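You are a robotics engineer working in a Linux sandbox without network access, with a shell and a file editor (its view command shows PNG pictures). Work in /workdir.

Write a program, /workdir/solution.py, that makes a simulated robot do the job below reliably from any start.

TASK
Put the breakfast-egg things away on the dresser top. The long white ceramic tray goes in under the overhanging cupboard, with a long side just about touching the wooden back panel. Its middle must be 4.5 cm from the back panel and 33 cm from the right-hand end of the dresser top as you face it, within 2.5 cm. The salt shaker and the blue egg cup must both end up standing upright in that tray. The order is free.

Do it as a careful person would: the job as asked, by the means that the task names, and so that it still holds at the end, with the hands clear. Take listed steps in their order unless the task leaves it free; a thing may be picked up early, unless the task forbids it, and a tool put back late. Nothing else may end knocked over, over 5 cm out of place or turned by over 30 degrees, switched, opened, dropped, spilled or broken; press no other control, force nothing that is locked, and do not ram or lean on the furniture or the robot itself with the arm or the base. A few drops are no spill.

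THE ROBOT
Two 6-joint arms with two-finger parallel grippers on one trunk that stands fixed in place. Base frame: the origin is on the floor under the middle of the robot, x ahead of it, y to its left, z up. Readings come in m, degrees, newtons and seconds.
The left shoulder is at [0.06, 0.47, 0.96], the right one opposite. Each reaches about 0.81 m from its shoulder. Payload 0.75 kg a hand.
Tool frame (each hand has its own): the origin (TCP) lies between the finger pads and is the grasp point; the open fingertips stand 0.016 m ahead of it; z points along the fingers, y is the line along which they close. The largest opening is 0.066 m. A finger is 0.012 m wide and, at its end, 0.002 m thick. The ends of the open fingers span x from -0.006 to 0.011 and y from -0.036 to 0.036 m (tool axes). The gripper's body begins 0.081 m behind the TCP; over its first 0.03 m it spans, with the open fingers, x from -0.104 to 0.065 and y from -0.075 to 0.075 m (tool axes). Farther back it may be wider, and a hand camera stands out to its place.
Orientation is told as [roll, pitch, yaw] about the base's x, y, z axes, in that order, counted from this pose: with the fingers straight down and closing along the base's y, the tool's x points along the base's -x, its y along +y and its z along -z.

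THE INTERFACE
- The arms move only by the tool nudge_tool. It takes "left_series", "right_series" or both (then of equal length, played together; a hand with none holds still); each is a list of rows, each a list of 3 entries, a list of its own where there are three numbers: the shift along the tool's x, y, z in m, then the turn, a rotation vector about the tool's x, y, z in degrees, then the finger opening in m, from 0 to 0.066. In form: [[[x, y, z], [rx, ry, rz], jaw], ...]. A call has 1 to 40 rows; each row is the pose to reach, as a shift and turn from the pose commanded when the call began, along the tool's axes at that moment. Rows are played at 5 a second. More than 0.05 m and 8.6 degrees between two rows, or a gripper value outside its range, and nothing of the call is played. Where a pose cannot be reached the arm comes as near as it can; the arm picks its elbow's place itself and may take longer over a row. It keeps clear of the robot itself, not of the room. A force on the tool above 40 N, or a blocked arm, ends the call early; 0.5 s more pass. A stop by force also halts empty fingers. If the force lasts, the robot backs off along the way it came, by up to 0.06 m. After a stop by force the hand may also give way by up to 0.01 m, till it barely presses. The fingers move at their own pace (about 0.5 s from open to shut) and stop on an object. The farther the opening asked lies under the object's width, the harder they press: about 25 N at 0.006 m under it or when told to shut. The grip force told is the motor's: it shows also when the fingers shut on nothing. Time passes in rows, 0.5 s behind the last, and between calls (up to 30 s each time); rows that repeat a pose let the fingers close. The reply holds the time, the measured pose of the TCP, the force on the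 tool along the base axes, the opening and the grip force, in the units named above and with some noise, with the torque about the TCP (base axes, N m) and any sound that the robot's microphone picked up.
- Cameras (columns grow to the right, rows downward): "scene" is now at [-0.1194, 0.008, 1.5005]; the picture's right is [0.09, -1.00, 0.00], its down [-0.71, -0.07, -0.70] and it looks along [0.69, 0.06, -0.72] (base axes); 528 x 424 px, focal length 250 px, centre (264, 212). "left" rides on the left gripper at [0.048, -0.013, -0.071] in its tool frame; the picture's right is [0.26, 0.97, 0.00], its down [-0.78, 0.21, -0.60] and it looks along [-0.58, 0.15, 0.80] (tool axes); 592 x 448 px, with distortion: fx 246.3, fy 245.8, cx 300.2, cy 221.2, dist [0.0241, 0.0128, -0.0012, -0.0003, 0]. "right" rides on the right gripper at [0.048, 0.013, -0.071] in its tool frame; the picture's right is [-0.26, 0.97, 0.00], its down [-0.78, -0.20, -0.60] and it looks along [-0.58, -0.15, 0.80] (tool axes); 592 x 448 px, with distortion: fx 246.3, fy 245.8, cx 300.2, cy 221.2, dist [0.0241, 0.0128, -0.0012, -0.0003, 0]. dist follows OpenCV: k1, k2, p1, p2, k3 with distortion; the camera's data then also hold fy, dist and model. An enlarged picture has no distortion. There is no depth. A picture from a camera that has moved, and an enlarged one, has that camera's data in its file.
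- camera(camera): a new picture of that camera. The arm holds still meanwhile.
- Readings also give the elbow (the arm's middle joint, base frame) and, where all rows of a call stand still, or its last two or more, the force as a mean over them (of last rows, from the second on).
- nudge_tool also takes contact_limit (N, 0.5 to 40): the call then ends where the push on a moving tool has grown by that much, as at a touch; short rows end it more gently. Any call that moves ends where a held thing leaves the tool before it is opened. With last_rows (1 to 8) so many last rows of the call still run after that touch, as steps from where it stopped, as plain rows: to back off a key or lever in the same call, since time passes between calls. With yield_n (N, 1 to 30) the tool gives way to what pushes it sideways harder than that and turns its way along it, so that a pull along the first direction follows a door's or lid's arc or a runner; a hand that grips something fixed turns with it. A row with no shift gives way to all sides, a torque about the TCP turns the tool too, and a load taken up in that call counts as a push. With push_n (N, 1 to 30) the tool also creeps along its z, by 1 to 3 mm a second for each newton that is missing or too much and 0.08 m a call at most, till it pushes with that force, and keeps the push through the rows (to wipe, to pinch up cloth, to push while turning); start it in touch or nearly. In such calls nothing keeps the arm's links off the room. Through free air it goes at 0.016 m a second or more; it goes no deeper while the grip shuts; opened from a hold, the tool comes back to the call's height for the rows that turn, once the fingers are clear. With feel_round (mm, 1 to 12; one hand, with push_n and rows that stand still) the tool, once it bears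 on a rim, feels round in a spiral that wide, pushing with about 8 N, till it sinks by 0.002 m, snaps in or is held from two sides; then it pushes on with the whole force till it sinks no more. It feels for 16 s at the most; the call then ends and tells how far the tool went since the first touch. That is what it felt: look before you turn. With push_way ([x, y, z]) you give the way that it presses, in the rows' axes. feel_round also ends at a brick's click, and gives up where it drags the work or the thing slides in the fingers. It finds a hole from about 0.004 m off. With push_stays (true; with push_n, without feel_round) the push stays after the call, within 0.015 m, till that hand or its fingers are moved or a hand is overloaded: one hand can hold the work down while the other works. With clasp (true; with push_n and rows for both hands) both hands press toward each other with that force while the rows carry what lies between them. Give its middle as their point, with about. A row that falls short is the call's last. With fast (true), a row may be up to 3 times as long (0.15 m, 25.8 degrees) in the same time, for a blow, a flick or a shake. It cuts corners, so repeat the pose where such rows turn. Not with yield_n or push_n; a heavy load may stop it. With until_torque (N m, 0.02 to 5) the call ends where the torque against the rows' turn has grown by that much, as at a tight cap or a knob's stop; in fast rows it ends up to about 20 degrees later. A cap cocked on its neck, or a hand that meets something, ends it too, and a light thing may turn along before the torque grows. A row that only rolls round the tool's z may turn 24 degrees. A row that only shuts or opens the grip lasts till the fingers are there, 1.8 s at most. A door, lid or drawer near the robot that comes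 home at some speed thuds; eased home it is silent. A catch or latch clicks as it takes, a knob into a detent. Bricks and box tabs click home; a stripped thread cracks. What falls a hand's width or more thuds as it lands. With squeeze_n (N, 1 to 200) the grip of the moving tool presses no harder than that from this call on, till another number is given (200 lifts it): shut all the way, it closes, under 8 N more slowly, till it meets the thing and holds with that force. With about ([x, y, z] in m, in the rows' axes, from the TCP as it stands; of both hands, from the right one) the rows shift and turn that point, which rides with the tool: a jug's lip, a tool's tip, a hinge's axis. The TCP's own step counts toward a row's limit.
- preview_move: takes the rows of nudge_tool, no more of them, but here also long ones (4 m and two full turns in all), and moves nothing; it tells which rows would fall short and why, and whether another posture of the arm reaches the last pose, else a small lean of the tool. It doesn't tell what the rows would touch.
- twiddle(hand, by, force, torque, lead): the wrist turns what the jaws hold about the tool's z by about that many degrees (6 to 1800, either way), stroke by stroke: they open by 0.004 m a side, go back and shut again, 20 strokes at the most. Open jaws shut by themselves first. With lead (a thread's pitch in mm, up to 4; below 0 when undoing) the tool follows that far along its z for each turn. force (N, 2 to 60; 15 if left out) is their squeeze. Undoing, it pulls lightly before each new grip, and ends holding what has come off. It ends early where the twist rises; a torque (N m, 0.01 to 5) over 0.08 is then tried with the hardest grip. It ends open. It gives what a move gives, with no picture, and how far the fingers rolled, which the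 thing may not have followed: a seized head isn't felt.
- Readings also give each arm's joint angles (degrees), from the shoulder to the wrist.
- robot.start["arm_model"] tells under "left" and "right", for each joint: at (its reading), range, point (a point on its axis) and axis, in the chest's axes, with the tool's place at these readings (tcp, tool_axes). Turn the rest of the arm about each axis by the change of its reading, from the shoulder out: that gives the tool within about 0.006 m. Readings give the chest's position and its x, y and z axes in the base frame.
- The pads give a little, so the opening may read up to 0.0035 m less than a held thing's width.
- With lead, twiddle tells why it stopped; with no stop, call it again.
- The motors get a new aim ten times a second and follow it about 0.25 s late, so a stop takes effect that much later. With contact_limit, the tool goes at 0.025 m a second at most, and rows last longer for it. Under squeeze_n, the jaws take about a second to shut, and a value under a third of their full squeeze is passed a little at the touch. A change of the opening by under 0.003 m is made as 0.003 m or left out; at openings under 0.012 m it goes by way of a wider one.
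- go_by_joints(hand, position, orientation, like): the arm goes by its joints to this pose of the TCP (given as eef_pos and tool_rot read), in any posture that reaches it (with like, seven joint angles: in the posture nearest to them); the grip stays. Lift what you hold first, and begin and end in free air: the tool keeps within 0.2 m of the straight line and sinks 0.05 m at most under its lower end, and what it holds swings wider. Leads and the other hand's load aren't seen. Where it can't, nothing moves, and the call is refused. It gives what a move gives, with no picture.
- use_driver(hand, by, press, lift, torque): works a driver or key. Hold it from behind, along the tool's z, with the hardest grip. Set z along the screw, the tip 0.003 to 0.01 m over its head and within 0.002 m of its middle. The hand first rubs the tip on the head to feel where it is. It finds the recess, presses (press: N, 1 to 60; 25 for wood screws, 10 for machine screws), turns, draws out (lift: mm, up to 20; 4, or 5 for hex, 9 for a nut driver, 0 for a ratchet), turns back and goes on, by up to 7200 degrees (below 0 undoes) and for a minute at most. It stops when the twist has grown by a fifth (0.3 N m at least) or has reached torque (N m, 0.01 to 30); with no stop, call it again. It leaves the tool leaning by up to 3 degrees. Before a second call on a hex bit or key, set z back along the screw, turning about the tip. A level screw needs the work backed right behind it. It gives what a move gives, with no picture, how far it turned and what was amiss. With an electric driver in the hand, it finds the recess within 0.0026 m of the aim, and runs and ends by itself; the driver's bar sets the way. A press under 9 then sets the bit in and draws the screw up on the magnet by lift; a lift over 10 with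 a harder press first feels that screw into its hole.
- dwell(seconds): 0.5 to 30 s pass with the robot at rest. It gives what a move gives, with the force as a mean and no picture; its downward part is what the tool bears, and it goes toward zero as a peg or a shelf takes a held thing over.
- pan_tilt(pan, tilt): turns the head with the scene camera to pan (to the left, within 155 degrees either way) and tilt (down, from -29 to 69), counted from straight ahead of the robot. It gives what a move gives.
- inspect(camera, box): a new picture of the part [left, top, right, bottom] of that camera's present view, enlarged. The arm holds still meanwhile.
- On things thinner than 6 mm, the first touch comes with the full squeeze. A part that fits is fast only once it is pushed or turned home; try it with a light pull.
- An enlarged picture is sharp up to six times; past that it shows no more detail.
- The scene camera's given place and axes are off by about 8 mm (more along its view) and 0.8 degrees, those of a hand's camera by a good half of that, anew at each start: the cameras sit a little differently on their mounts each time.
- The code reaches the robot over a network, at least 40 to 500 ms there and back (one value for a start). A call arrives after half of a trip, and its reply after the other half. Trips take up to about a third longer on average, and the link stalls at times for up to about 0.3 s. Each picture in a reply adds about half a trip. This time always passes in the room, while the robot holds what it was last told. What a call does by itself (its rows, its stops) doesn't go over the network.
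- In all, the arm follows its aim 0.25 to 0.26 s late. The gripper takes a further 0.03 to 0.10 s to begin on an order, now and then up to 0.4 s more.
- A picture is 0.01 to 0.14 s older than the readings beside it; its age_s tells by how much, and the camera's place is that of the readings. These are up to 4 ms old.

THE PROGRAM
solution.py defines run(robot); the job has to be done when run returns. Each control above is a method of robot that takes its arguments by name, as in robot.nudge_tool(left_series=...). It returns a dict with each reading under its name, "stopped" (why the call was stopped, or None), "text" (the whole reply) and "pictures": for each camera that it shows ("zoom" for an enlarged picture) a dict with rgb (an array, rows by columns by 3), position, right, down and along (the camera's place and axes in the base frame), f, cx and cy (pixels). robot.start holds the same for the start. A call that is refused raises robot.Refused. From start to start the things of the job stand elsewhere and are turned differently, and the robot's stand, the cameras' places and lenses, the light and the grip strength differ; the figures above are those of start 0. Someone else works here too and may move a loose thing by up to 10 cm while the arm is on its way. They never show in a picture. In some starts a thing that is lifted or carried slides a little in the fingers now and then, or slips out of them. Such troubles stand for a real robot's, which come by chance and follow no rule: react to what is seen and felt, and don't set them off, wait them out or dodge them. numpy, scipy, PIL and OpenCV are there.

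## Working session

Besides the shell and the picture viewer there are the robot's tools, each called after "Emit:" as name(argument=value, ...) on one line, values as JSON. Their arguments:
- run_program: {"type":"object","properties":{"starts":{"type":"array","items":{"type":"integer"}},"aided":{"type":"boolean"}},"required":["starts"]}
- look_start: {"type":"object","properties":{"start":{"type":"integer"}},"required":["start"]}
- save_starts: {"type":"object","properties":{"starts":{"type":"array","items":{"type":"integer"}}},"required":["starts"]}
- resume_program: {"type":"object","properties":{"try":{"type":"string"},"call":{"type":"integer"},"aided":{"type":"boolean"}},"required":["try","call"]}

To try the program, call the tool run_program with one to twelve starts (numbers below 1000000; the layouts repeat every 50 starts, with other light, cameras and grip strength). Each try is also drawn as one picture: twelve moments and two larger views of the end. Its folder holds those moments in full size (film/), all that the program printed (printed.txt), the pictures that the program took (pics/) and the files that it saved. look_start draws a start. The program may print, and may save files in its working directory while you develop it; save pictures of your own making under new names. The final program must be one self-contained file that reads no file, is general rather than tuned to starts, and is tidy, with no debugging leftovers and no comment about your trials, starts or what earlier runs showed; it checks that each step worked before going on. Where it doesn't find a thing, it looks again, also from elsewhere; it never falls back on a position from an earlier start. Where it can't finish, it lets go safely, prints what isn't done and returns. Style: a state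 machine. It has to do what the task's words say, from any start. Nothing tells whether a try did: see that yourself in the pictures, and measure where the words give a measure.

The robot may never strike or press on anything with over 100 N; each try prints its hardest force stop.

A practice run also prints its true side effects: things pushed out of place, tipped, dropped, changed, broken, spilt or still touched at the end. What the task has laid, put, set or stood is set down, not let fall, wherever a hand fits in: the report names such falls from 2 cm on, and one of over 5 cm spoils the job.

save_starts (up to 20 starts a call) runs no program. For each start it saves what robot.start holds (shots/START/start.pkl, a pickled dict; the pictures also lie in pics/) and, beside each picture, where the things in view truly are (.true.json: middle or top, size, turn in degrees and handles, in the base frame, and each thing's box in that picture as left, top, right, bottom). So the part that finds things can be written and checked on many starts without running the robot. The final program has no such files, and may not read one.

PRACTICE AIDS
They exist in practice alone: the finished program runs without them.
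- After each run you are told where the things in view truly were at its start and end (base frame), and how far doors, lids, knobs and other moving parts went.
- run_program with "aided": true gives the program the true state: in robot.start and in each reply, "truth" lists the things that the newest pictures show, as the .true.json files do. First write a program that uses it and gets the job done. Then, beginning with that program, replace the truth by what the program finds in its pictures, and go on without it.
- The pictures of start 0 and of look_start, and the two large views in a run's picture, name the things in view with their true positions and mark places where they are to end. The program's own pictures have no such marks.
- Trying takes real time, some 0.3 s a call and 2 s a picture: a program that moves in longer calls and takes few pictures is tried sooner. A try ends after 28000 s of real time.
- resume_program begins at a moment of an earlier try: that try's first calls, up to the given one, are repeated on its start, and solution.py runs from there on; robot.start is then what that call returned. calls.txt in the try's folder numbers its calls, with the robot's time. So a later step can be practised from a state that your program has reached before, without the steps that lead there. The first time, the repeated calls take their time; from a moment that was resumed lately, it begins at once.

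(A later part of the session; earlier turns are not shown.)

```bash
cd /workdir; ls; ls dev runs | head -120; cat build.sh; wc -l dev/p*.py; cat dev/p0_head.py dev/p1_arm.py
```

```text
__pycache__
build.sh
dev
geo0.py
m.png
m0.png
m1.png
m2.png
mont.py
pics
res.py
runs
shots
solution.py
start0
t.py
truthlist.py
dev:
base0.py
bench.py
calshape.py
cams.pkl
data.py
ex1.py
ex2.py
ex3.py
ex4.py
ex5.py
ex6.py
exlib.py
kin0.py
lib.py
p0_head.py
p1_arm.py
p2_vision.py
p3_shapes.py
p4_plan.py
p5_eyes.py
p6_job.py
patch1.py
simplan.py
t.py
t2.py
tail.py

runs:
002_start0
003_start6
004_start0
004_start3
005_start1
005_start12
005_start2
005_start7
006_start17
007_start17
007_start3
008_start0
008_start1
008_start10
008_start11
008_start12
008_start2
008_start4
008_start5
008_start6
008_start7
008_start8
008_start9
009_start0
009_start3
010_start1
010_start11
010_start13
010_start17
010_start18
010_start2
010_start5
010_start8
011_start15
011_start18
011_start19
011_start4
011_start6
011_start7
011_start8
011_start9
#!/bin/bash
cd /workdir/dev; cat p0_head.py p1_arm.py p2_vision.py p3_shapes.py p4_plan.py p5_eyes.py p6_job.py > ../solution.py
[ "$1" = dev ] && cat tail.py $2 >> ../solution.py
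python -m py_compile ../solution.py && wc -l ../solution.py
   48 dev/p0_head.py
  188 dev/p1_arm.py
  184 dev/p2_vision.py
   91 dev/p3_shapes.py
  383 dev/p4_plan.py
  183 dev/p5_eyes.py
  325 dev/p6_job.py
   12 dev/patch1.py
 1414 total
"""Stand the salt shaker and the egg cup in the tray and put the tray against the back panel.

Lengths are in metres and, unless a name says otherwise, in the robot's base frame.
"""
import itertools
from dataclasses import dataclass, replace
from enum import Enum, auto

import cv2
import numpy as np
from scipy import ndimage
from scipy.spatial.transform import Rotation

UP = np.array([0.0, 0.0, 1.0])


class Setback(Exception):
    """A step did not work out; the state machine recovers and looks at the scene again."""


def unit(vector):
    return vector / np.linalg.norm(vector, axis=-1, keepdims=True)


def rot_z(angle):
    c, s = np.cos(angle), np.sin(angle)
    o, i = np.zeros_like(c), np.ones_like(c)
    return np.stack([c, -s, o, s, c, o, o, o, i], -1).reshape(np.shape(c) + (3, 3))


def rot_y(angle):
    c, s = np.cos(angle), np.sin(angle)
    o, i = np.zeros_like(c), np.ones_like(c)
    return np.stack([c, o, s, o, i, o, -s, o, c], -1).reshape(np.shape(c) + (3, 3))


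def rot_of(vector):
    return Rotation.from_rotvec(vector).as_matrix()


def vector_of(rotation):
    return Rotation.from_matrix(rotation).as_rotvec()


def heading(azimuth):
    return np.array([np.cos(azimuth), np.sin(azimuth), 0.0])


# ---------------------------------------------------------------------------------------------
# Arms
# ---------------------------------------------------------------------------------------------

SHOULDER = {"left": np.array([0.06, 0.47, 0.96]), "right": np.array([0.06, -0.47, 0.96])}
UPPER_ARM, FOREARM, HAND_LENGTH = 0.3059, 0.3, 0.1997
FINGERS_DOWN = np.diag([-1.0, 1.0, -1.0])
OPEN = 0.066
ROW_TIME = 0.2


@dataclass
class Pose:
    """A place and its axes (the columns of rot)."""

    pos: np.ndarray
    rot: np.ndarray

    def apply(self, points):
        return points @ self.rot.T + self.pos

    def local(self, points):
        return (points - self.pos) @ self.rot

    def then(self, other):
        return Pose(self.apply(other.pos), self.rot @ other.rot)

    def inverse(self):
        return Pose(-self.rot.T @ self.pos, self.rot.T)

    def shifted(self, shift):
        return Pose(self.pos + shift, self.rot)

    def toward(self, other, share):
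        """The pose that share of the way to another; for several shares, a stack of poses."""
        shift, turn = other.pos - self.pos, vector_of(self.rot.T @ other.rot)
        return Pose(self.pos + np.multiply.outer(share, shift), self.rot @ rot_of(np.multiply.outer(share, turn)))

    def distance(self, other):
        """The length and the angle of the way to another pose."""
        return np.linalg.norm(other.pos - self.pos), np.linalg.norm(vector_of(self.rot.T @ other.rot))


ORIGIN = Pose(np.zeros(3), np.eye(3))


def tool_axes(azimuth, pitch):
    """Fingers pointing along azimuth, pitch below the level, closing along a level line."""
    return rot_z(azimuth) @ rot_y(pitch + np.pi / 2)


def joints_of(side, pose):
    """Waist, upper arm's lean, elbow's bend, forearm roll, wrist pitch and wrist roll.

    The pose may hold a stack of places and axes.
    """
    x, y, z = (pose.pos - HAND_LENGTH * pose.rot[..., 2] - SHOULDER[side]).T
    cosine = (x**2 + y**2 + z**2 - UPPER_ARM**2 - FOREARM**2) / (2 * UPPER_ARM * FOREARM)
    waist, bend = np.arctan2(y, x), np.arccos(np.clip(cosine, -1, 1))
    lean = np.arctan2(np.hypot(x, y), z) - np.arctan2(FOREARM * np.sin(bend), UPPER_ARM + FOREARM * np.cos(bend))
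    rest = (rot_y(-lean - bend) @ rot_z(-waist) @ pose.rot).T
    return np.array([waist, lean, bend, np.arctan2(rest[2, 1], rest[2, 0]),
                     np.arccos(np.clip(rest[2, 2], -1, 1)), np.arctan2(rest[1, 2], -rest[0, 2])])


def chain_of(side, joints):
    """The elbow, the wrist and the tool's pose at these joint angles."""
    waist, lean, bend, roll, pitch, twist = joints
    upper, fore = rot_z(waist) @ rot_y(lean), rot_z(waist) @ rot_y(lean + bend)
    elbow = SHOULDER[side] + UPPER_ARM * upper[:, 2]
    wrist = elbow + FOREARM * fore[:, 2]
    rot = fore @ rot_z(roll) @ rot_y(pitch) @ rot_z(twist)
    return elbow, wrist, Pose(wrist + HAND_LENGTH * rot[:, 2], rot)


def friction_lag(joints):
    """Reading less command of each joint while it rises (first row) and falls (second row)."""
    shoulder = 1.7 + 1.6 * np.sin(joints[1])
    return np.radians([[-0.2, 0.05, -0.12, -0.28, -0.37, -0.28], [0.2, shoulder, 1.2, 0.28, 0.45, 0.28]])


class Link:
    """Calls the robot and keeps its newest readings."""

    def __init__(self, robot):
        self.robot = robot
        self.readings = dict(robot.start)

    def call(self, control, **arguments):
        try:
            reply = getattr(self.robot, control)(**arguments)
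        except self.robot.Refused as refusal:
            raise Setback(f"{control} was refused: {refusal}") from refusal
        self.readings.update(reply)
        return reply


class Arm:
    """One arm. Its commands lead each joint by its friction lag, so the tool keeps to the path.

    Poses are given as the head camera sees the scene; the arm's own readings differ by offset.
    """

    def __init__(self, link, side):
        self.link, self.side = link, side
        self.rest = Pose(np.array([0.26, SHOULDER[side][1] + 0.05, 1.08]), tool_axes(0.0, np.radians(80)))
        self.offset = np.zeros(3)
        self.jaw = OPEN
        self.aim = self.pose()
        self.lag_bias = np.zeros((2, 6))

    def reading(self, name):
        return self.link.readings[f"{self.side}_{name}"]

    def pose(self):
        return self._measured().shifted(-self.offset)

    def gap(self):
        return self.reading("finger_gap")

    def take_over(self):
        """Command the present pose, so that the commanded pose is known from here on."""
        self.aim = self._measured()
        self.link.call("go_by_joints", hand=self.side, position=list(self.reading("eef_pos")),
                       orientation=list(self.reading("tool_rot")), like=list(self.reading("joint angles")))

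    def grip(self, jaw):
        self.jaw = jaw
        self._play([self.aim] * 3)

    def move(self, *waypoints, speed, within=None, touching=False):
        """Go through the poses in straight lines and, if asked, trim the last one to a distance."""
        goals = [pose.shifted(self.offset) for pose in waypoints]
        self._follow(goals, speed, touching)
        for _ in range(2 if within else 0):
            if self._measured().distance(goals[-1])[0] > within:
                self._follow(goals[-1:], 0.03, touching)

    def _measured(self):
        turn = Rotation.from_euler("xyz", self.reading("tool_rot"), degrees=True).as_matrix()
        return Pose(np.array(self.reading("eef_pos"), float), turn @ FINGERS_DOWN)

    def _follow(self, waypoints, speed, touching):
        path = [self._measured()]
        for goal in waypoints:
            begin = path[-1]
            length, angle = begin.distance(goal)
            seconds = 1.4 * max(length / speed, angle / (4.0 * speed))
            count = int(np.ceil(seconds / ROW_TIME)) + 1
            shares = (1 - np.cos(np.pi * np.arange(1, count + 1) / count)) / 2
            path += [begin.toward(goal, share) for share in shares]
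        wanted = np.unwrap([joints_of(self.side, pose) for pose in path], axis=0)
        reached, command = wanted[0].copy(), joints_of(self.side, self.aim)
        way, run, aims = np.zeros(6, int), np.zeros(6), []
        for joints in wanted[1:]:
            step = joints - reached
            moves = np.abs(step) > np.radians(0.04)
            new_way = np.where(moves, step < 0, way).astype(int)
            run = np.where(new_way == way, run, 0) + np.abs(step) * moves
            way = new_way
            lag = (friction_lag(joints) + self.lag_bias)[way, np.arange(6)]
            command = np.where(moves, joints - lag, command)
            reached = np.where(moves, joints, reached)
            aims.append(chain_of(self.side, command)[2])
        self._play(aims + aims[-1:])
        miss = (joints_of(self.side, self._measured()) - wanted[-1] + np.pi) % (2 * np.pi) - np.pi
        if not touching and np.abs(miss).max() < np.radians(1.5):
            learnt = self.lag_bias[way, np.arange(6)] + 0.6 * miss * (run > 0)
            self.lag_bias[way, np.arange(6)] = np.clip(learnt, -np.radians(0.7), np.radians(0.7))

    def _play(self, aims):
        steps, last = [], self.aim
        for aim in aims:
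            length, angle = last.distance(aim)
            parts = int(max(length / 0.045, angle / np.radians(8))) + 1
            steps += [last.toward(aim, (k + 1) / parts) for k in range(parts)]
            last = aim
        for first in range(0, len(steps), 40):
            batch = steps[first:first + 40]
            rows = [[self.aim.local(aim.pos).tolist(),
                     np.degrees(vector_of(self.aim.rot.T @ aim.rot)).tolist(), self.jaw] for aim in batch]
            reply = self.link.call("nudge_tool", **{f"{self.side}_series": rows})
            if reply["stopped"]:
                self.take_over()
                raise Setback(f"the {self.side} arm was {reply['stopped']}")
            self.aim = batch[-1]
```

```bash
cd /workdir; cat dev/p4_plan.py
```

```text
# ---------------------------------------------------------------------------------------------
# The scene, and the planning of moves in it
# ---------------------------------------------------------------------------------------------

GOAL = np.array([-0.045, 0.33, 0.0])  # the tray's middle in the dresser's frame
SLOTS = (0.026, -0.056)  # where along the tray an item is stood
TOP_DEPTH = 0.435
CARRY_HEIGHT = TRAY_HEIGHT + 0.011
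SAFE_HEIGHT = TOP + 0.125  # fingers up here pass over everything that is to be put away
FAR = 2.0
FURNITURE = {"back panel": ([0, 0, 0], [FAR, FAR, FAR]),
             "side panel": ([-0.178, 0.024, 0], [0, 0.042, FAR]),
             "cupboard": ([-0.24, 0.015, 0.35], [0, FAR, FAR])}


@dataclass(frozen=True, eq=False)
class Thing:
    """Its frame has the origin under its middle and z up when it stands."""

    name: str
    shape: object
    likely: float  # qualities of a sighting that may be the thing, and that surely is
    sure: float
    radius: float
    height: float
    grip_height: float
    gaps: tuple  # the least and the most that the fingers read when they hold it
    take_opening: float
    leave_opening: float

    @property
    def grip_point(self):
        return self.grip_height * UP


TRAY = Thing("tray", tray_shape, 0.45, 0.6, 0.109, TRAY_HEIGHT, 0.03, (0.002, 0.012), 0.026, 0.02)
SHAKER = Thing("salt shaker", shaker_shape, 0.29, 0.42, 0.021, 0.088, 0.05, (0.029, 0.044), OPEN, 0.06)
CUP = Thing("egg cup", cup_shape, 0.35, 0.47, 0.023, 0.052, 0.039, (0.032, 0.048), OPEN, 0.06)
ITEMS = (SHAKER, CUP)


def tilt_of(pose):
    return np.arccos(np.clip(pose.rot[2, 2], -1, 1))


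def is_upright(pose):
    return tilt_of(pose) < np.radians(12)


def yaw_of(pose):
    return np.arctan2(pose.rot[1, 0], pose.rot[0, 0])


def levelled(pose, height):
    return Pose(np.r_[pose.pos[:2], height], rot_z(yaw_of(pose)))


def outside(excess):
    """The distance from a body, given by how much a point exceeds it in each direction."""
    return np.linalg.norm(np.maximum(excess, 0), axis=-1) + np.minimum(excess.max(axis=-1), 0)


def distance_from(thing, points):
    """Of points in the thing's frame; of the tray only the walls count."""
    if thing is TRAY:
        sideways = np.abs(outside(np.abs(points[..., :2]) - TRAY_HALF + TRAY_WALL / 2)) - TRAY_WALL / 2
    else:
        sideways = np.linalg.norm(points[..., :2], axis=-1) - thing.radius
    return outside(np.stack([sideways, np.abs(points[..., 2] - thing.height / 2) - thing.height / 2], -1))


def spheres_of(thing):
    """Centres and radii of spheres that fill out a thing."""
    if thing is TRAY:
        ring = tray_ring(0.004, TRAY_HEIGHT / 2)[0]
        centres = resampled(np.vstack([ring, ring[:1]]), 0.015)[0]
        return centres, np.full(len(centres), 0.004)
    heights = np.linspace(thing.radius - 0.005, thing.height - thing.radius + 0.005, 4)
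    return np.outer(heights, UP), np.full(4, thing.radius)


def hand_spheres(gap):
    """Centres (tool frame) and radii of spheres that cover the gripper."""
    finger = np.array([[0.003 + across * (0.003 + 0.36 * back), 0.002 + outer * min(0.5 * back, 0.026), 0.014 - back]
                       for back in np.linspace(0, 0.07, 8) for across in (-1, 0, 1) for outer in (0, 1)])
    rail = [[x, y, -0.089, 0.015] for x in (-0.007, 0.018) for y in np.linspace(-0.062, 0.062, 6)]
    rest = [[0.051, -0.013, -0.081, 0.016], [0.051, 0.013, -0.081, 0.016], [-0.015, 0, -0.118, 0.03],
            [-0.06, 0, -0.12, 0.028], [-0.092, 0, -0.12, 0.03], [0, 0, -0.16, 0.038], [0, 0, -0.2, 0.038]]
    fingers, body = np.vstack(both_fingers(finger, gap)), np.array(rail + rest)
    return np.vstack([fingers, body[:, :3]]), np.r_[np.full(len(fingers), 0.002), body[:, 3]]


def arm_spheres(arm, tools, gap):
    """The spheres of the hand and the forearm for a stack of tool poses, and the joint angles."""
    joints = joints_of(arm.side, tools.shifted(arm.offset))
    centres, radii = hand_spheres(gap)
    forearm = (rot_z(joints[0]) @ rot_y(joints[1] + joints[2]))[:, None, :, 2]
    wrist = (tools.pos - HAND_LENGTH * tools.rot[..., 2])[:, None]
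    centres = [centres @ tools.rot.transpose(0, 2, 1) + tools.pos[:, None],
               wrist - forearm * np.linspace(0.03, FOREARM, 8)[:, None]]
    return np.hstack(centres), np.r_[radii, np.full(8, 0.036)], joints


def crowding(clearance, least, weight):
    """The cost of passing something so closely."""
    return np.inf if clearance < least else weight * max(0.0, 1 - clearance / 0.025) ** 2


@dataclass
class Scene:
    dresser: Pose
    caddies: np.ndarray  # the front right corner of their row, in the dresser's frame
    poses: dict

    def goal(self):
        return Pose(self.dresser.apply(GOAL), self.dresser.rot)

    def tray_miss(self):
        """How far an end of the tray is in front of its place, or half its shift to the side."""
        ends = self.goal().local(self.poses[TRAY].apply(TRAY_HALF[1] * np.array([[0, 1, 0], [0, -1, 0]])))
        return max(-ends[:, 0].min(), abs(ends[:, 1].mean()) / 2)

    def over_tray(self, places):
        if TRAY not in self.poses:
            return np.zeros(places.shape[:-1], bool)
        return (np.abs(self.poses[TRAY].local(places)[..., :2]) < TRAY_HALF - 0.012).all(axis=-1)

    def contents(self):
        return [item for item in ITEMS if item in self.poses and self.poses[item].pos[2] < TOP + TRAY_HEIGHT + 0.005
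                and self.over_tray(self.poses[item].apply(item.grip_point))]

    def support(self, places):
        """The height of what an item would rest on."""
        return TOP + TRAY_FLOOR * self.over_tray(places)

    def waiting(self):
        return [item for item in ITEMS if not (is_upright(self.poses[item]) and item in self.contents())]

    def with_moved(self, thing, pose):
        """The scene after a move; the tray takes along what is in it."""
        poses = {**self.poses, thing: pose}
        for item in self.contents() if thing is TRAY else []:
            poses[item] = pose.then(self.poses[TRAY].inverse()).then(self.poses[item])
        return replace(self, poses=poses)

    def on_top(self, places, margin):
        x, y, _ = self.dresser.local(places).T
        return (x > margin - TOP_DEPTH) & (x < -0.02) & (y > margin)

    def crowding(self, centres, radii, ignored):
        cost = 0.0
        boxes = {**FURNITURE, "caddies": ([*self.caddies, 0], [0, FAR, 0.16])}
        local = self.dresser.local(centres)
        for name, (low, high) in boxes.items():
            if name not in ignored:
                cost += crowding((outside(np.maximum(low - local, local - high)) - radii).min(), 0.003, 2)
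        for thing, pose in self.poses.items():
            if thing not in ignored:
                clearance = (distance_from(thing, pose.local(centres)) - radii).min()
                cost += crowding(clearance, 0.0, 0.7) if thing is TRAY else crowding(clearance, 0.004, 3)
        return cost


def sampled(waypoints):
    """A stack of poses along the straight lines between the waypoints."""
    legs = []
    for begin, end in zip(waypoints, waypoints[1:]):
        length, angle = begin.distance(end)
        legs.append(begin.toward(end, np.linspace(0, 1, 2 + int(max(min(length / 0.015, 14), angle / 0.15)))))
    return Pose(np.vstack([leg.pos for leg in legs]), np.vstack([leg.rot for leg in legs]))


def posture_cost(joints):
    """Near full stretch the joints' friction reads as a force; a straight wrist swings round."""
    _, lean, bend, roll, pitch, twist = degrees = np.degrees(joints)
    if (bend.min() < 24 or bend.max() > 150 or lean.max() > 78 or not 8 < pitch.min() <= pitch.max() < 122
            or np.abs([roll, twist]).max() > 168 or np.abs(np.diff(degrees)).max() > 40):
        return np.inf
    return 2 * max(0.0, (48 - bend.min()) / 18) ** 2 + max(0.0, (24 - pitch.min()) / 12) ** 2


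def way_cost(scene, arm, waypoints, gap, ignored):
    tools = sampled(waypoints)
    centres, radii, joints = arm_spheres(arm, tools, gap)
    cost = posture_cost(joints) + crowding((centres[..., 2] - radii).min() - TOP, 0.002, 0.3)
    return cost + scene.crowding(centres, radii, ignored) if np.isfinite(cost) else cost


def way_in(tool):
    """From in front of the cupboard to a place over the things, then along the fingers."""
    over = tool.shifted(tool.rot[:, 2] * max(SAFE_HEIGHT - tool.pos[2], 0.0) / min(tool.rot[2, 2], -0.4))
    gate = Pose(np.array([min(over.pos[0], 0.42), over.pos[1], SAFE_HEIGHT + 0.025]), tool.rot)
    return [gate, over, tool]


def access_cost(scene, arm, thing, tool, opening):
    """The cost of coming to a thing with open fingers, or of leaving it."""
    if joints_of(arm.side, tool.shifted(arm.offset))[2] < np.radians(24):
        return np.inf
    return way_cost(scene, arm, [arm.rest, *way_in(tool)], opening, [] if thing is TRAY else [thing])


@dataclass
class Move:
    thing: Thing
    arm: Arm
    grip: Pose  # the tool in the thing's frame
    route: list  # the thing's poses, from where it is taken to where it is left
    cost: float = 0.0

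    def tools(self):
        return [pose.then(self.grip) for pose in self.route]

    def route_cost(self, scene):
        tools = self.tools()
        ignored = [TRAY, *scene.contents(), "back panel"] if self.thing is TRAY else [self.thing]
        cost = way_cost(scene, self.arm, tools, self.thing.gaps[1], ignored)
        if not np.isfinite(cost):
            return cost
        centres, radii = spheres_of(self.thing)
        stack = sampled(tools)
        load = self.grip.local(centres) @ stack.rot.transpose(0, 2, 1) + stack.pos[:, None]
        if self.thing is TRAY and not scene.on_top(load.mean(axis=1), 0.02).all():
            return np.inf
        lengths, angles = np.transpose([a.distance(b) for a, b in zip(tools, tools[1:])])
        return cost + scene.crowding(load, radii, ignored) + 2 * lengths.sum() + 0.2 * angles.sum()


def grips_for(scene, thing):
    """Tool poses in the thing's frame, each with a cost for a slant that is less handy."""
    if thing is TRAY:
        x, y = TRAY_HALF - TRAY_WALL / 2
        spots = [([0, side * y], 0.0) for side in (1, -1)]
        spots += [([side * x, along], np.pi / 2) for side in (1, -1) for along in (-0.06, 0, 0.06)]
        return [(Pose([*spot, thing.grip_height] - 0.02 * heading(wall + way), tool_axes(wall + way, np.radians(pitch))),
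                 0.3 * ((pitch - 45) / 20) ** 2)
                for spot, wall in spots for way in (0, np.pi) for pitch in (37, 50, 65, 80)]
    if is_upright(scene.poses[thing]):
        return [(Pose(thing.grip_point, tool_axes(0.0, np.radians(pitch))), 0.3 * ((pitch - 52) / 20) ** 2)
                for pitch in (34, 42, 50, 58, 70)]
    return [(Pose(thing.grip_point, tool_axes(0.0, np.radians(pitch)) @ rot_z(flip)), 0.1 * flip)
            for pitch in (20, 30, 40, 50) for flip in (0.0, np.pi)]


def stances(thing, arm, pose):
    """A standing item is round, so it can be faced from any side: its poses for this arm."""
    if thing is TRAY or not is_upright(pose):
        return [(pose, 0.0)]
    x, y, _ = pose.pos - SHOULDER[arm.side]
    return [(Pose(pose.pos, rot_z(np.arctan2(y, x) + turn)), 0.3 * turn**2) for turn in np.radians(range(-60, 61, 15))]


def routes(scene, thing, start, end):
    """The straight route and some detours."""
    if thing is TRAY:
        at_panel = scene.dresser.local(end.pos)[0] > GOAL[0] - 0.01
        head, tail = [start], [end.shifted(-0.03 * scene.dresser.rot[:, 0]), end] if at_panel else [end]
    else:
        tail = [Pose(np.r_[end.pos[:2], TOP + CARRY_HEIGHT], end.rot), end]
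        if tilt_of(start) > np.radians(45):
            raised = start.shifted(UP * max(0.0, TOP + 0.065 - start.apply(thing.grip_point)[2]))
            head = [start, raised, Pose(np.r_[start.apply(thing.grip_point)[:2], TOP + CARRY_HEIGHT], end.rot)]
        elif np.linalg.norm((end.pos - start.pos)[:2]) < 0.012:
            return [[start, Pose(np.r_[end.pos[:2], max(start.pos[2], end.pos[2] + 0.006)], end.rot), end]]
        else:
            head = [start, levelled(start, TOP + CARRY_HEIGHT)]
    middle = head[-1].toward(tail[0], 0.5)
    half = middle.pos - head[-1].pos
    aside = np.cross(UP, half) / (np.linalg.norm(half) + 1e-6)
    detours = [half * [1, -1, 0], half * [-1, 1, 0], *np.outer([-0.04, 0.04, -0.08, 0.08, -0.13, 0.13], aside)]
    return [head + tail] + [head + [middle.shifted(detour)] + tail for detour in detours]


def cheapest(scene, thing, options):
    """Of (cost, arm, grip, start, end) options, the move that is cheapest with its route."""
    best = None
    for cost, arm, grip, start, end in sorted(options, key=lambda option: option[0])[:16]:
        if not np.isfinite(cost) or best and cost + 0.3 >= best.cost:
            break
        for route in routes(scene, thing, start, end):
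            move = Move(thing, arm, grip, route)
            move.cost = cost + move.route_cost(scene)
            if move.cost < (best.cost if best else np.inf):
                best = move
            if move.cost < cost + 1.2:
                break
    return best


def endings(scene, arm, thing, grip, places):
    """The poses in which a thing can be left at these places, each with its cost."""
    return [(cost + access_cost(scene.with_moved(thing, end), arm, thing, end.then(grip), thing.leave_opening), end)
            for place in places for end, cost in stances(thing, arm, place)]


def plan_move(scene, arms, thing, places):
    """The best way to take a thing to one of these places, or None."""
    options = []
    for arm, (grip, grip_cost) in itertools.product(arms, grips_for(scene, thing)):
        starts = [(cost + access_cost(scene, arm, thing, start.then(grip), thing.take_opening), start)
                  for start, cost in stances(thing, arm, scene.poses[thing])]
        starts = sorted((pair for pair in starts if np.isfinite(pair[0])), key=lambda pair: pair[0])[:2]
        ends = sorted(endings(scene, arm, thing, grip, places), key=lambda pair: pair[0])[:3] if starts else []
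        options += [(grip_cost + first + last, arm, grip, start, end) for first, start in starts for last, end in ends]
    return cheapest(scene, thing, options)


def plan_rest_of_move(scene, move, places):
    """The best way on to one of these places for a thing that is already held, or None."""
    start = move.arm.pose().then(move.grip.inverse())
    return cheapest(scene, move.thing, [(cost + 0.3 * start.distance(end)[1], move.arm, move.grip, start, end)
                                        for cost, end in endings(scene, move.arm, move.thing, move.grip, places)])


def free_slots(scene, item):
    tray = scene.poses[TRAY]
    slots = [Pose(tray.apply(np.array([0, along, TRAY_FLOOR])), tray.rot) for along in SLOTS]
    return [slot for slot in slots if all(other is item or np.linalg.norm(slot.pos - scene.poses[other].pos) > 0.06
                                          for other in scene.contents())]


def top_grid(scene, step):
    x, y = np.mgrid[0.01 - TOP_DEPTH:-0.015:step, 0.015:0.75:step].reshape(2, -1)
    return scene.dresser.apply(np.column_stack([x, y, 0 * x]))


def free_places(scene, item, near, count):
    """Bare places on the top, nearest first."""
    places = np.vstack([np.r_[near[:2], TOP], top_grid(scene, 0.03)])
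    places = places[scene.on_top(places, 0.025) & ~scene.over_tray(places)]
    centres, radii = spheres_of(item)
    free = (place for place in places[np.argsort(np.linalg.norm(places - near, axis=1))]
            if scene.crowding(centres + place, radii + 0.005, [item]) < 0.8)
    return [Pose(place, np.eye(3)) for place in itertools.islice(free, count)]


def plan_loading(scene, arms):
    """The next item's move into the tray, or None, and the cost of loading all that wait."""
    best, best_cost, unsolved = None, 20.0 * len(scene.waiting()), 8.0
    for item in scene.waiting():
        for slot in free_slots(scene, item):
            move = plan_move(scene, arms, item, [slot])
            if move and move.cost < best_cost:
                after = scene.with_moved(item, move.route[-1])
                cost = move.cost + min(plan_loading(after, arms)[1], unsolved)
                if cost < best_cost:
                    best, best_cost = move, cost
    return best, best_cost


def plan_staging(scene, arms, cost_to_beat):
    """A move of the tray to where it is easier to load, or None."""
    places = top_grid(scene, 0.035)
    places = places[scene.on_top(places, 0.06) & (scene.dresser.local(places)[:, 1] > 0.12)]
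    effort = np.linalg.norm(places - scene.poses[TRAY].pos, axis=1)
    for item in scene.waiting():
        shoulder = min(SHOULDER.values(), key=lambda place: np.linalg.norm(place - scene.poses[item].pos))
        effort += 5 * np.maximum(np.linalg.norm(places - shoulder, axis=1) - 0.62, 0)
    centres, radii = spheres_of(TRAY)
    poses = (Pose(place, scene.dresser.rot) for place in places[np.argsort(effort)])
    free = (pose for pose in poses if scene.crowding(pose.apply(centres), radii, [TRAY, *scene.contents()]) < 0.05
            and not any(scene.with_moved(TRAY, pose).over_tray(scene.poses[item].pos) for item in scene.waiting()))
    best = None
    for tried, pose in enumerate(itertools.islice(free, 14)):
        if best and tried >= 3:
            break
        move = plan_move(scene, arms, TRAY, [pose])
        cost = plan_loading(scene.with_moved(TRAY, pose), arms)[1] + 0.4 * move.cost + 0.5 if move else np.inf
        if cost < cost_to_beat:
            best, cost_to_beat = move, cost
    return best


def plan_next(scene, arms):
    """Load the tray where the arms reach well, then slide it to the back panel."""
    if not scene.waiting():
        return plan_move(scene, arms, TRAY, [scene.goal()])
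    move, cost = plan_loading(scene, arms)
    if cost > 2.6 * len(scene.waiting()):
        move = plan_staging(scene, arms, cost) or move
    return move
```

```bash
cd /workdir; cat dev/p5_eyes.py; cat dev/tail.py
```

```text
# ---------------------------------------------------------------------------------------------
# Looking with the head and the hands
# ---------------------------------------------------------------------------------------------

WORK_SPOT = np.array([0.53, 0.1, 0.92])
WIDE, CLOSE = 0.36, 0.13  # half the height of what an enlarged picture shows


def best_of(sightings):
    return max(sightings, key=lambda sighting: sighting.merit, default=None)


def is_seen(sighting, quality, shown=0.4):
    return sighting is not None and sighting.quality >= quality and sighting.shown >= shown


def resting_fit(view, thing, guess, spread):
    """Fit a thing that rests on something."""
    if thing is TRAY:
        return fit(view, thing.shape, guess, [spread, spread, 0.0005], [0.3, 0.3, 400 * spread])
    turn = [1.5, 1.5, 0.1] if is_upright(guess) else [8, 8, 8]
    return fit(view, thing.shape, guess, [spread, spread, 0.001], turn, pivot=thing.grip_point)


def scan_top(view, scene, thing, tilt):
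    """Sightings of a thing anywhere on the top, tilted by so many degrees."""
    step = 0.012 if thing is TRAY else 0.005
    places = top_grid(scene, step)
    places = places[view.pose.local(places)[:, 2] > 0.05]
    if 0 < tilt < 90:  # only the tray's wall can prop an item up
        places = places[distance_from(TRAY, scene.poses[TRAY].local(places)) < thing.height]
    if thing is TRAY:
        yaws = range(-90, 90, 10)
    else:
        yaws = range(0, 360, 15) if tilt else [0]
        places[:, 2] = scene.support(places) + thing.radius * np.sin(np.radians(tilt))
    rots = [rot_z(np.radians(yaw)) @ rot_y(np.radians(tilt)) for yaw in yaws]
    return [resting_fit(view, thing, guess, 0.7 * step) for guess in scan(view, thing.shape, places, rots, step)]


def settled(scene, thing, pose):
    """A fitted pose, made level where the thing stands; the tray's y points to the left."""
    if thing is TRAY:
        return Pose(np.r_[pose.pos[:2], TOP], rot_z((yaw_of(pose) + np.pi / 2) % np.pi - np.pi / 2))
    if is_upright(pose):
        middle = pose.apply(thing.height / 2 * UP)
        return Pose(np.r_[middle[:2], scene.support(middle)], np.eye(3))
    axis = pose.rot[:, 2]
    return Pose(pose.pos, rot_z(np.arctan2(axis[1], axis[0])) @ rot_y(tilt_of(pose)))


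def find_caddies(view, dresser):
    """The front right corner of the red caddies' row, in the dresser's frame."""
    places = np.mgrid[-TOP_DEPTH:0:0.005, 0.05:0.9:0.005, 0:1].transpose(1, 2, 3, 0)[:, :, 0]
    redness = view.values("red", 1.0, view.pixels(dresser.apply(places)))
    red = ndimage.binary_opening(redness > np.nanmedian(redness) + 0.4, np.ones((7, 7)))
    return places[red][:, :2].min(axis=0) - 0.005 if red.any() else np.array([0.0, FAR])


class Eyes:
    """The cameras. The dresser shows how the head camera sits, the fingers how a hand's does."""

    def __init__(self, link, arms):
        self.link, self.arms = link, arms
        self.head_fix, self.mounts = ORIGIN, {}
        self.whole = None

    def turn_head(self, pan, tilt):
        self.link.call("pan_tilt", pan=pan, tilt=tilt)
        self.whole = self._whole_view("scene")

    def head_view(self, place, half):
        """An enlarged picture round a place, with the arms hidden."""
        size = np.array(self.whole.hidden.shape[::-1])
        reach = size * min(0.5, half / self.whole.pose.local(place)[2] * self.whole.focal[0] / size[1])
        middle = np.clip(self.whole.pixels(place), reach, size - reach)
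        reply = self.link.call("inspect", camera="scene", box=np.r_[middle - reach, middle + reach].tolist())
        view = View(reply["pictures"]["zoom"])
        view.pose = view.pose.then(self.head_fix)
        for arm in self.arms:
            centres, radii, _ = arm_spheres(arm, sampled([arm.pose()] * 2), arm.gap())
            view.hide_spheres(centres[0], radii + 0.008)
        return view

    def hand_view(self, arm):
        view = self._whole_view(arm.side)
        view.pose = arm.pose().then(self.mounts[arm.side])
        for finger in both_fingers(FINGER_CORNERS, arm.gap()):
            view.hide(arm.pose().apply(finger), 4)
        return view

    def _whole_view(self, camera):
        return View(self.link.call("camera", camera=camera)["pictures"][camera])

    def calibrate(self, arm):
        view = self._whole_view(arm.side)
        view.pose = arm.pose().shifted(arm.offset).inverse().then(view.pose)
        fingers = fit(view, fingers_shape(arm.gap()), ORIGIN, 0.007, 0.05)
        self.mounts[arm.side] = fingers.pose.inverse().then(view.pose) if is_seen(fingers, 0.3) else view.pose

    def find_dresser(self):
        self.head_fix = ORIGIN
        view = self.head_view(WORK_SPOT, WIDE)
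        places = np.mgrid[0.62:0.92:0.006, -0.45:0.1:0.006, TOP:TOP + 1].reshape(3, -1).T
        guesses = scan(view, dresser_shape, places, rot_z(np.radians(range(-6, 7, 2))), 0.006)
        shift, turn, middle = np.array([0.012, 0.012, 0.008]), np.array([0.7, 0.7, 2]), np.array([-0.25, 0.3, 0])
        rough = [fit(view, dresser_shape, guess, shift, turn) for guess in guesses]
        sighting = best_of(fit(view, dresser_shape, each.pose, shift / 2, turn / 2) for each in rough)
        if not is_seen(sighting, 0.52):
            raise Setback("the dresser was not found")
        dresser = levelled(sighting.pose.then(ORIGIN.shifted(middle)), TOP).then(ORIGIN.shifted(-middle))
        camera = dresser.then(sighting.pose.inverse()).then(view.pose)
        self.head_fix, view.pose = view.pose.inverse().then(camera), camera
        return Scene(dresser, find_caddies(view, dresser), {})

    def close_look(self, thing, guess, spread):
        return resting_fit(self.head_view(guess.pos, CLOSE), thing, guess, spread)

    def locate(self, scene, thing):
        """A thing's pose, or None. It is looked for where it was, then all over the top."""
        sightings = []
        for guess in self._guesses(scene, thing):
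            sighting = self.close_look(thing, guess, 0.007)
            sightings.append(replace(sighting, merit=sighting.merit + 0.05 * is_upright(sighting.pose)))
            if is_seen(sighting, thing.sure) and is_upright(sighting.pose):
                break
        best = best_of(sightings)
        return settled(scene, thing, best.pose) if is_seen(best, thing.likely, 0.3) else None

    def _guesses(self, scene, thing):
        if thing in scene.poses:
            yield scene.poses[thing]
        view = self.head_view(WORK_SPOT, WIDE)
        for tilts in [[0]] if thing is TRAY else [[0], [90, 65] if TRAY in scene.poses else [90]]:
            rough = [sighting for tilt in tilts for sighting in scan_top(view, scene, thing, tilt)]
            yield from [sighting.pose for sighting in sorted(rough, key=lambda sighting: -sighting.merit)[:3]]

    def locate_by_hand(self, scene, thing, view):
        rough = [sighting for tilt in ([0] if thing is TRAY else [0, 90]) for sighting in scan_top(view, scene, thing, tilt)]
        best = best_of(fit(view, thing.shape, each.pose, 0.005, 3.0) for each in rough)
        return settled(scene, thing, best.pose) if is_seen(best, thing.sure) else None

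    def moved_things(self, scene, things):
        """Those of the things whose place is in the head's view and no longer shows them."""
        view, moved = self.head_view(WORK_SPOT, WIDE), []
        for thing in things:
            sighting = resting_fit(view, thing, scene.poses[thing], 0.012 if thing is TRAY else 0.003)
            shift = sighting.pose.distance(scene.poses[thing])[0]
            if sighting.shown > 0.55 and (sighting.quality < thing.likely or shift > 0.012):
                moved.append(thing)
        return moved

    @staticmethod
    def align(arm, view, thing, pose, spot, spread):
        """Make the hand see a spot of a thing where the head saw it; tell whether it was there."""
        sighting = fit(view, thing.shape, pose, spread, 2.5, pivot=spot)
        if not is_seen(sighting, thing.sure, 0.2):
            sighting = best_of([sighting, fit(view, thing.shape, pose, 2 * spread, 2.5, pivot=spot)])
        offset = arm.offset + sighting.pose.apply(spot) - pose.apply(spot)
        if is_seen(sighting, thing.likely, 0.15) and np.linalg.norm(offset) < 0.05:
            arm.offset = offset
            return True
        return False

    @staticmethod
    def in_hand(arm, view, item, last):
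        """A held item's pose in the tool's frame: the last one, unless another matches clearly better."""
        tool = arm.pose()

        def fitted(slide, swing):
            guess = tool.then(Pose(np.zeros(3), rot_y(np.radians(swing)))).then(last).shifted(slide)
            sighting = fit(view, item.shape, guess, [0.004, 0.001, 0.004], [1, 4, 1], guess.local(tool.pos), tool.rot)
            return replace(sighting, merit=sighting.merit - np.linalg.norm(slide) - 0.002 * abs(swing))

        slides = [*np.outer([0, 0.011, 0.022, 0.033], -UP), *np.outer([0.008, 0.016], tool.rot[:, 2])]
        best = best_of(fitted(slide, 0) for slide in slides)
        if not is_seen(best, item.likely):
            best = best_of([best, *(fitted(slide, swing) for slide in slides[::2] for swing in (-35, -17, 17, 35))])
        if is_seen(best, item.likely, 0.3) and best.merit > judge(view, item.shape, tool.then(last)).merit + 0.06:
            return tool.inverse().then(best.pose)
        return last


# ---- development logging ----
import pickle as _pk, time as _time, traceback as _tb
_LOG, _TRUTH, _OUT = [], {}, []
_NM = {'tray': 'boiled potato dish', 'salt shaker': 'salt shaker', 'egg cup': 'egg cup'}
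_J = [None]
def _say(*a):
    _OUT.append('%6.1f ' % _J[0].link.readings.get('time_s', 0) + ' '.join(str(x) for x in a))
def _mm(v): return '[' + ' '.join('%.1f' % x for x in 1000 * np.asarray(v)) + ']'
_call = Link.call
def _lcall(self, control, **a):
    r = _call(self, control, **a)
    for t in r.get('truth', []) or []: _TRUTH[t['name']] = t
    if control in ('camera', 'inspect'):
        j = _J[0]; pic = r['pictures'][a['camera'] if control == 'camera' else 'zoom']
        _LOG.append(dict(cam=a['camera'], tag=j._state, pic=pic, box=a.get('box'), truth=dict(_TRUTH), fits=[],
                         r={k: v for k, v in self.readings.items() if k not in ('pictures', 'arm_model', 'truth')}))
    elif r.get('stopped') or 'heard' in r['text'] or 'sound' in r['text'].lower():
        _say('REPLY', control, r.get('stopped'), [l for l in r['text'].split('\n') if 'sound' in l.lower() or 'heard' in l])
    return r
Link.call = _lcall
_vinit = View.__init__
def _vi(self, picture):
    _vinit(self, picture); self._n = len(_LOG) - 1
View.__init__ = _vi
_fit = fit
def fit(view, shape, guess, *a, **k):
    s = _fit(view, shape, guess, *a, **k)
    by = [f.name for f in _tb.extract_stack(limit=6)][:-1]
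    _LOG[view._n]['fits'].append(dict(shape=shape.__name__, by=by, cam=(view.pose.pos, view.pose.rot), guess=(guess.pos, guess.rot), pose=(s.pose.pos, s.pose.rot), q=s.quality, shown=s.shown))
    _LOG[view._n]['hidden'] = np.packbits(view.hidden)
    if 'scan_top' not in by and 'fitted' not in by and shape.__name__ != 'dresser_shape':
        who = [b for b in by if b in ('align', 'moved_things', 'locate', 'slide_to', 'calibrate', 'locate_by_hand')]
        _say('  #%d' % view._n, who[-1] if who else by[-1], shape.__name__[:-6], 'q%.2f s%.2f' % (s.quality, s.shown), 'at', _mm(s.pose.pos), 'd', _mm(s.pose.pos - guess.pos), 'tilt%.0f yaw%.1f' % (np.degrees(tilt_of(s.pose)), np.degrees(yaw_of(s.pose))))
    return s
_inh = Eyes.in_hand
def _in_hand(arm, view, item, last):
    h = _inh(arm, view, item, last)
    q = max(f['q'] for f in _LOG[view._n]['fits'])
    _say('  #%d' % view._n, 'in_hand q%.2f' % q, 'gap%.1f' % (1000 * arm.gap()), 'same' if h is last else ('tcp in item ' + _mm(h.inverse().pos) + ' swing %.1f' % np.degrees(vector_of(h.rot @ last.rot.T))[1]))
    return h
Eyes.in_hand = staticmethod(_in_hand)
_amove = Arm.move
def _move(self, *w, **k):
    try: _amove(self, *w, **k)
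    finally:
        p = self.pose()
        _say('  move', self.side[0], _mm(w[-1].pos), 'err', _mm(p.pos - w[-1].pos), 'off', _mm(self.offset), 'bend%.0f' % np.degrees(joints_of(self.side, p.shifted(self.offset))[2]), 'F', self.reading('force'))
Arm.move = _move
def _wrap(name):
    f = getattr(Job, name)
    def g(self):
        self._state = name; t0 = _time.process_time(); _say(name.upper())
        try: r = f(self)
        except Setback as e:
            _say('SETBACK', e); raise
        if name == 'start': _say('  dresser', _mm(self.scene.dresser.pos), '%.2f' % np.degrees(yaw_of(self.scene.dresser)), 'q%.2f' % max(f['q'] for f in _LOG[-1]['fits']), 'caddies', _mm(self.scene.caddies))
        if name in ('survey', 'release', 'search'):
            o = np.array([0.765, _TRUTH['dresser top']['top'][1] - 0.6225, 0.89]) if 'dresser top' in _TRUTH else None
            for t, p in self.scene.poses.items() if name != 'release' else []:
                tr = _TRUTH.get(_NM[t.name]); c = self.scene.dresser.local(p.apply(t.height / 2 * UP))
                _say('  =', t.name, _mm(c), 'tilt%.0f yaw%.1f' % (np.degrees(tilt_of(p)), np.degrees(yaw_of(p) - yaw_of(self.scene.dresser))), *(['err', _mm(c - (np.array(tr['centre']) - o)), 'trueyaw', tr['yaw']] if tr and o is not None else []))
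        if name in ('choose', 'reroute') and self.move:
            m = self.move; t = m.tools(); z = t[0].rot[:, 2]; z2 = t[-1].rot[:, 2]
            _say('  PLAN %s/%s p%.0f az%.0f>%.0f n%d' % (m.thing.name, m.arm.side[0], np.degrees(np.arcsin(-z[2])), np.degrees(np.arctan2(z[1], z[0])), np.degrees(np.arctan2(z2[1], z2[0])), len(t)), _mm(m.route[-1].pos), 'c%.1f cpu%.0f' % (m.cost, _time.process_time() - t0))
        return r
    setattr(Job, name, g)
for _s in State:
    if _s is not State.END: _wrap(_s.name.lower())
def run(robot):
    _J[0] = j = Job(robot)
    for t in robot.start.get('truth', []) or []: _TRUTH[t['name']] = t
    try: j.run()
    finally:
        open('dev.txt', 'w').write('\n'.join(_OUT) + '\n')
        for e in _LOG: e['pic'] = dict(e['pic'], rgb=cv2.imencode('.png', np.ascontiguousarray(e['pic']['rgb']))[1])
        _pk.dump(_LOG, open('log.pkl', 'wb'))
```

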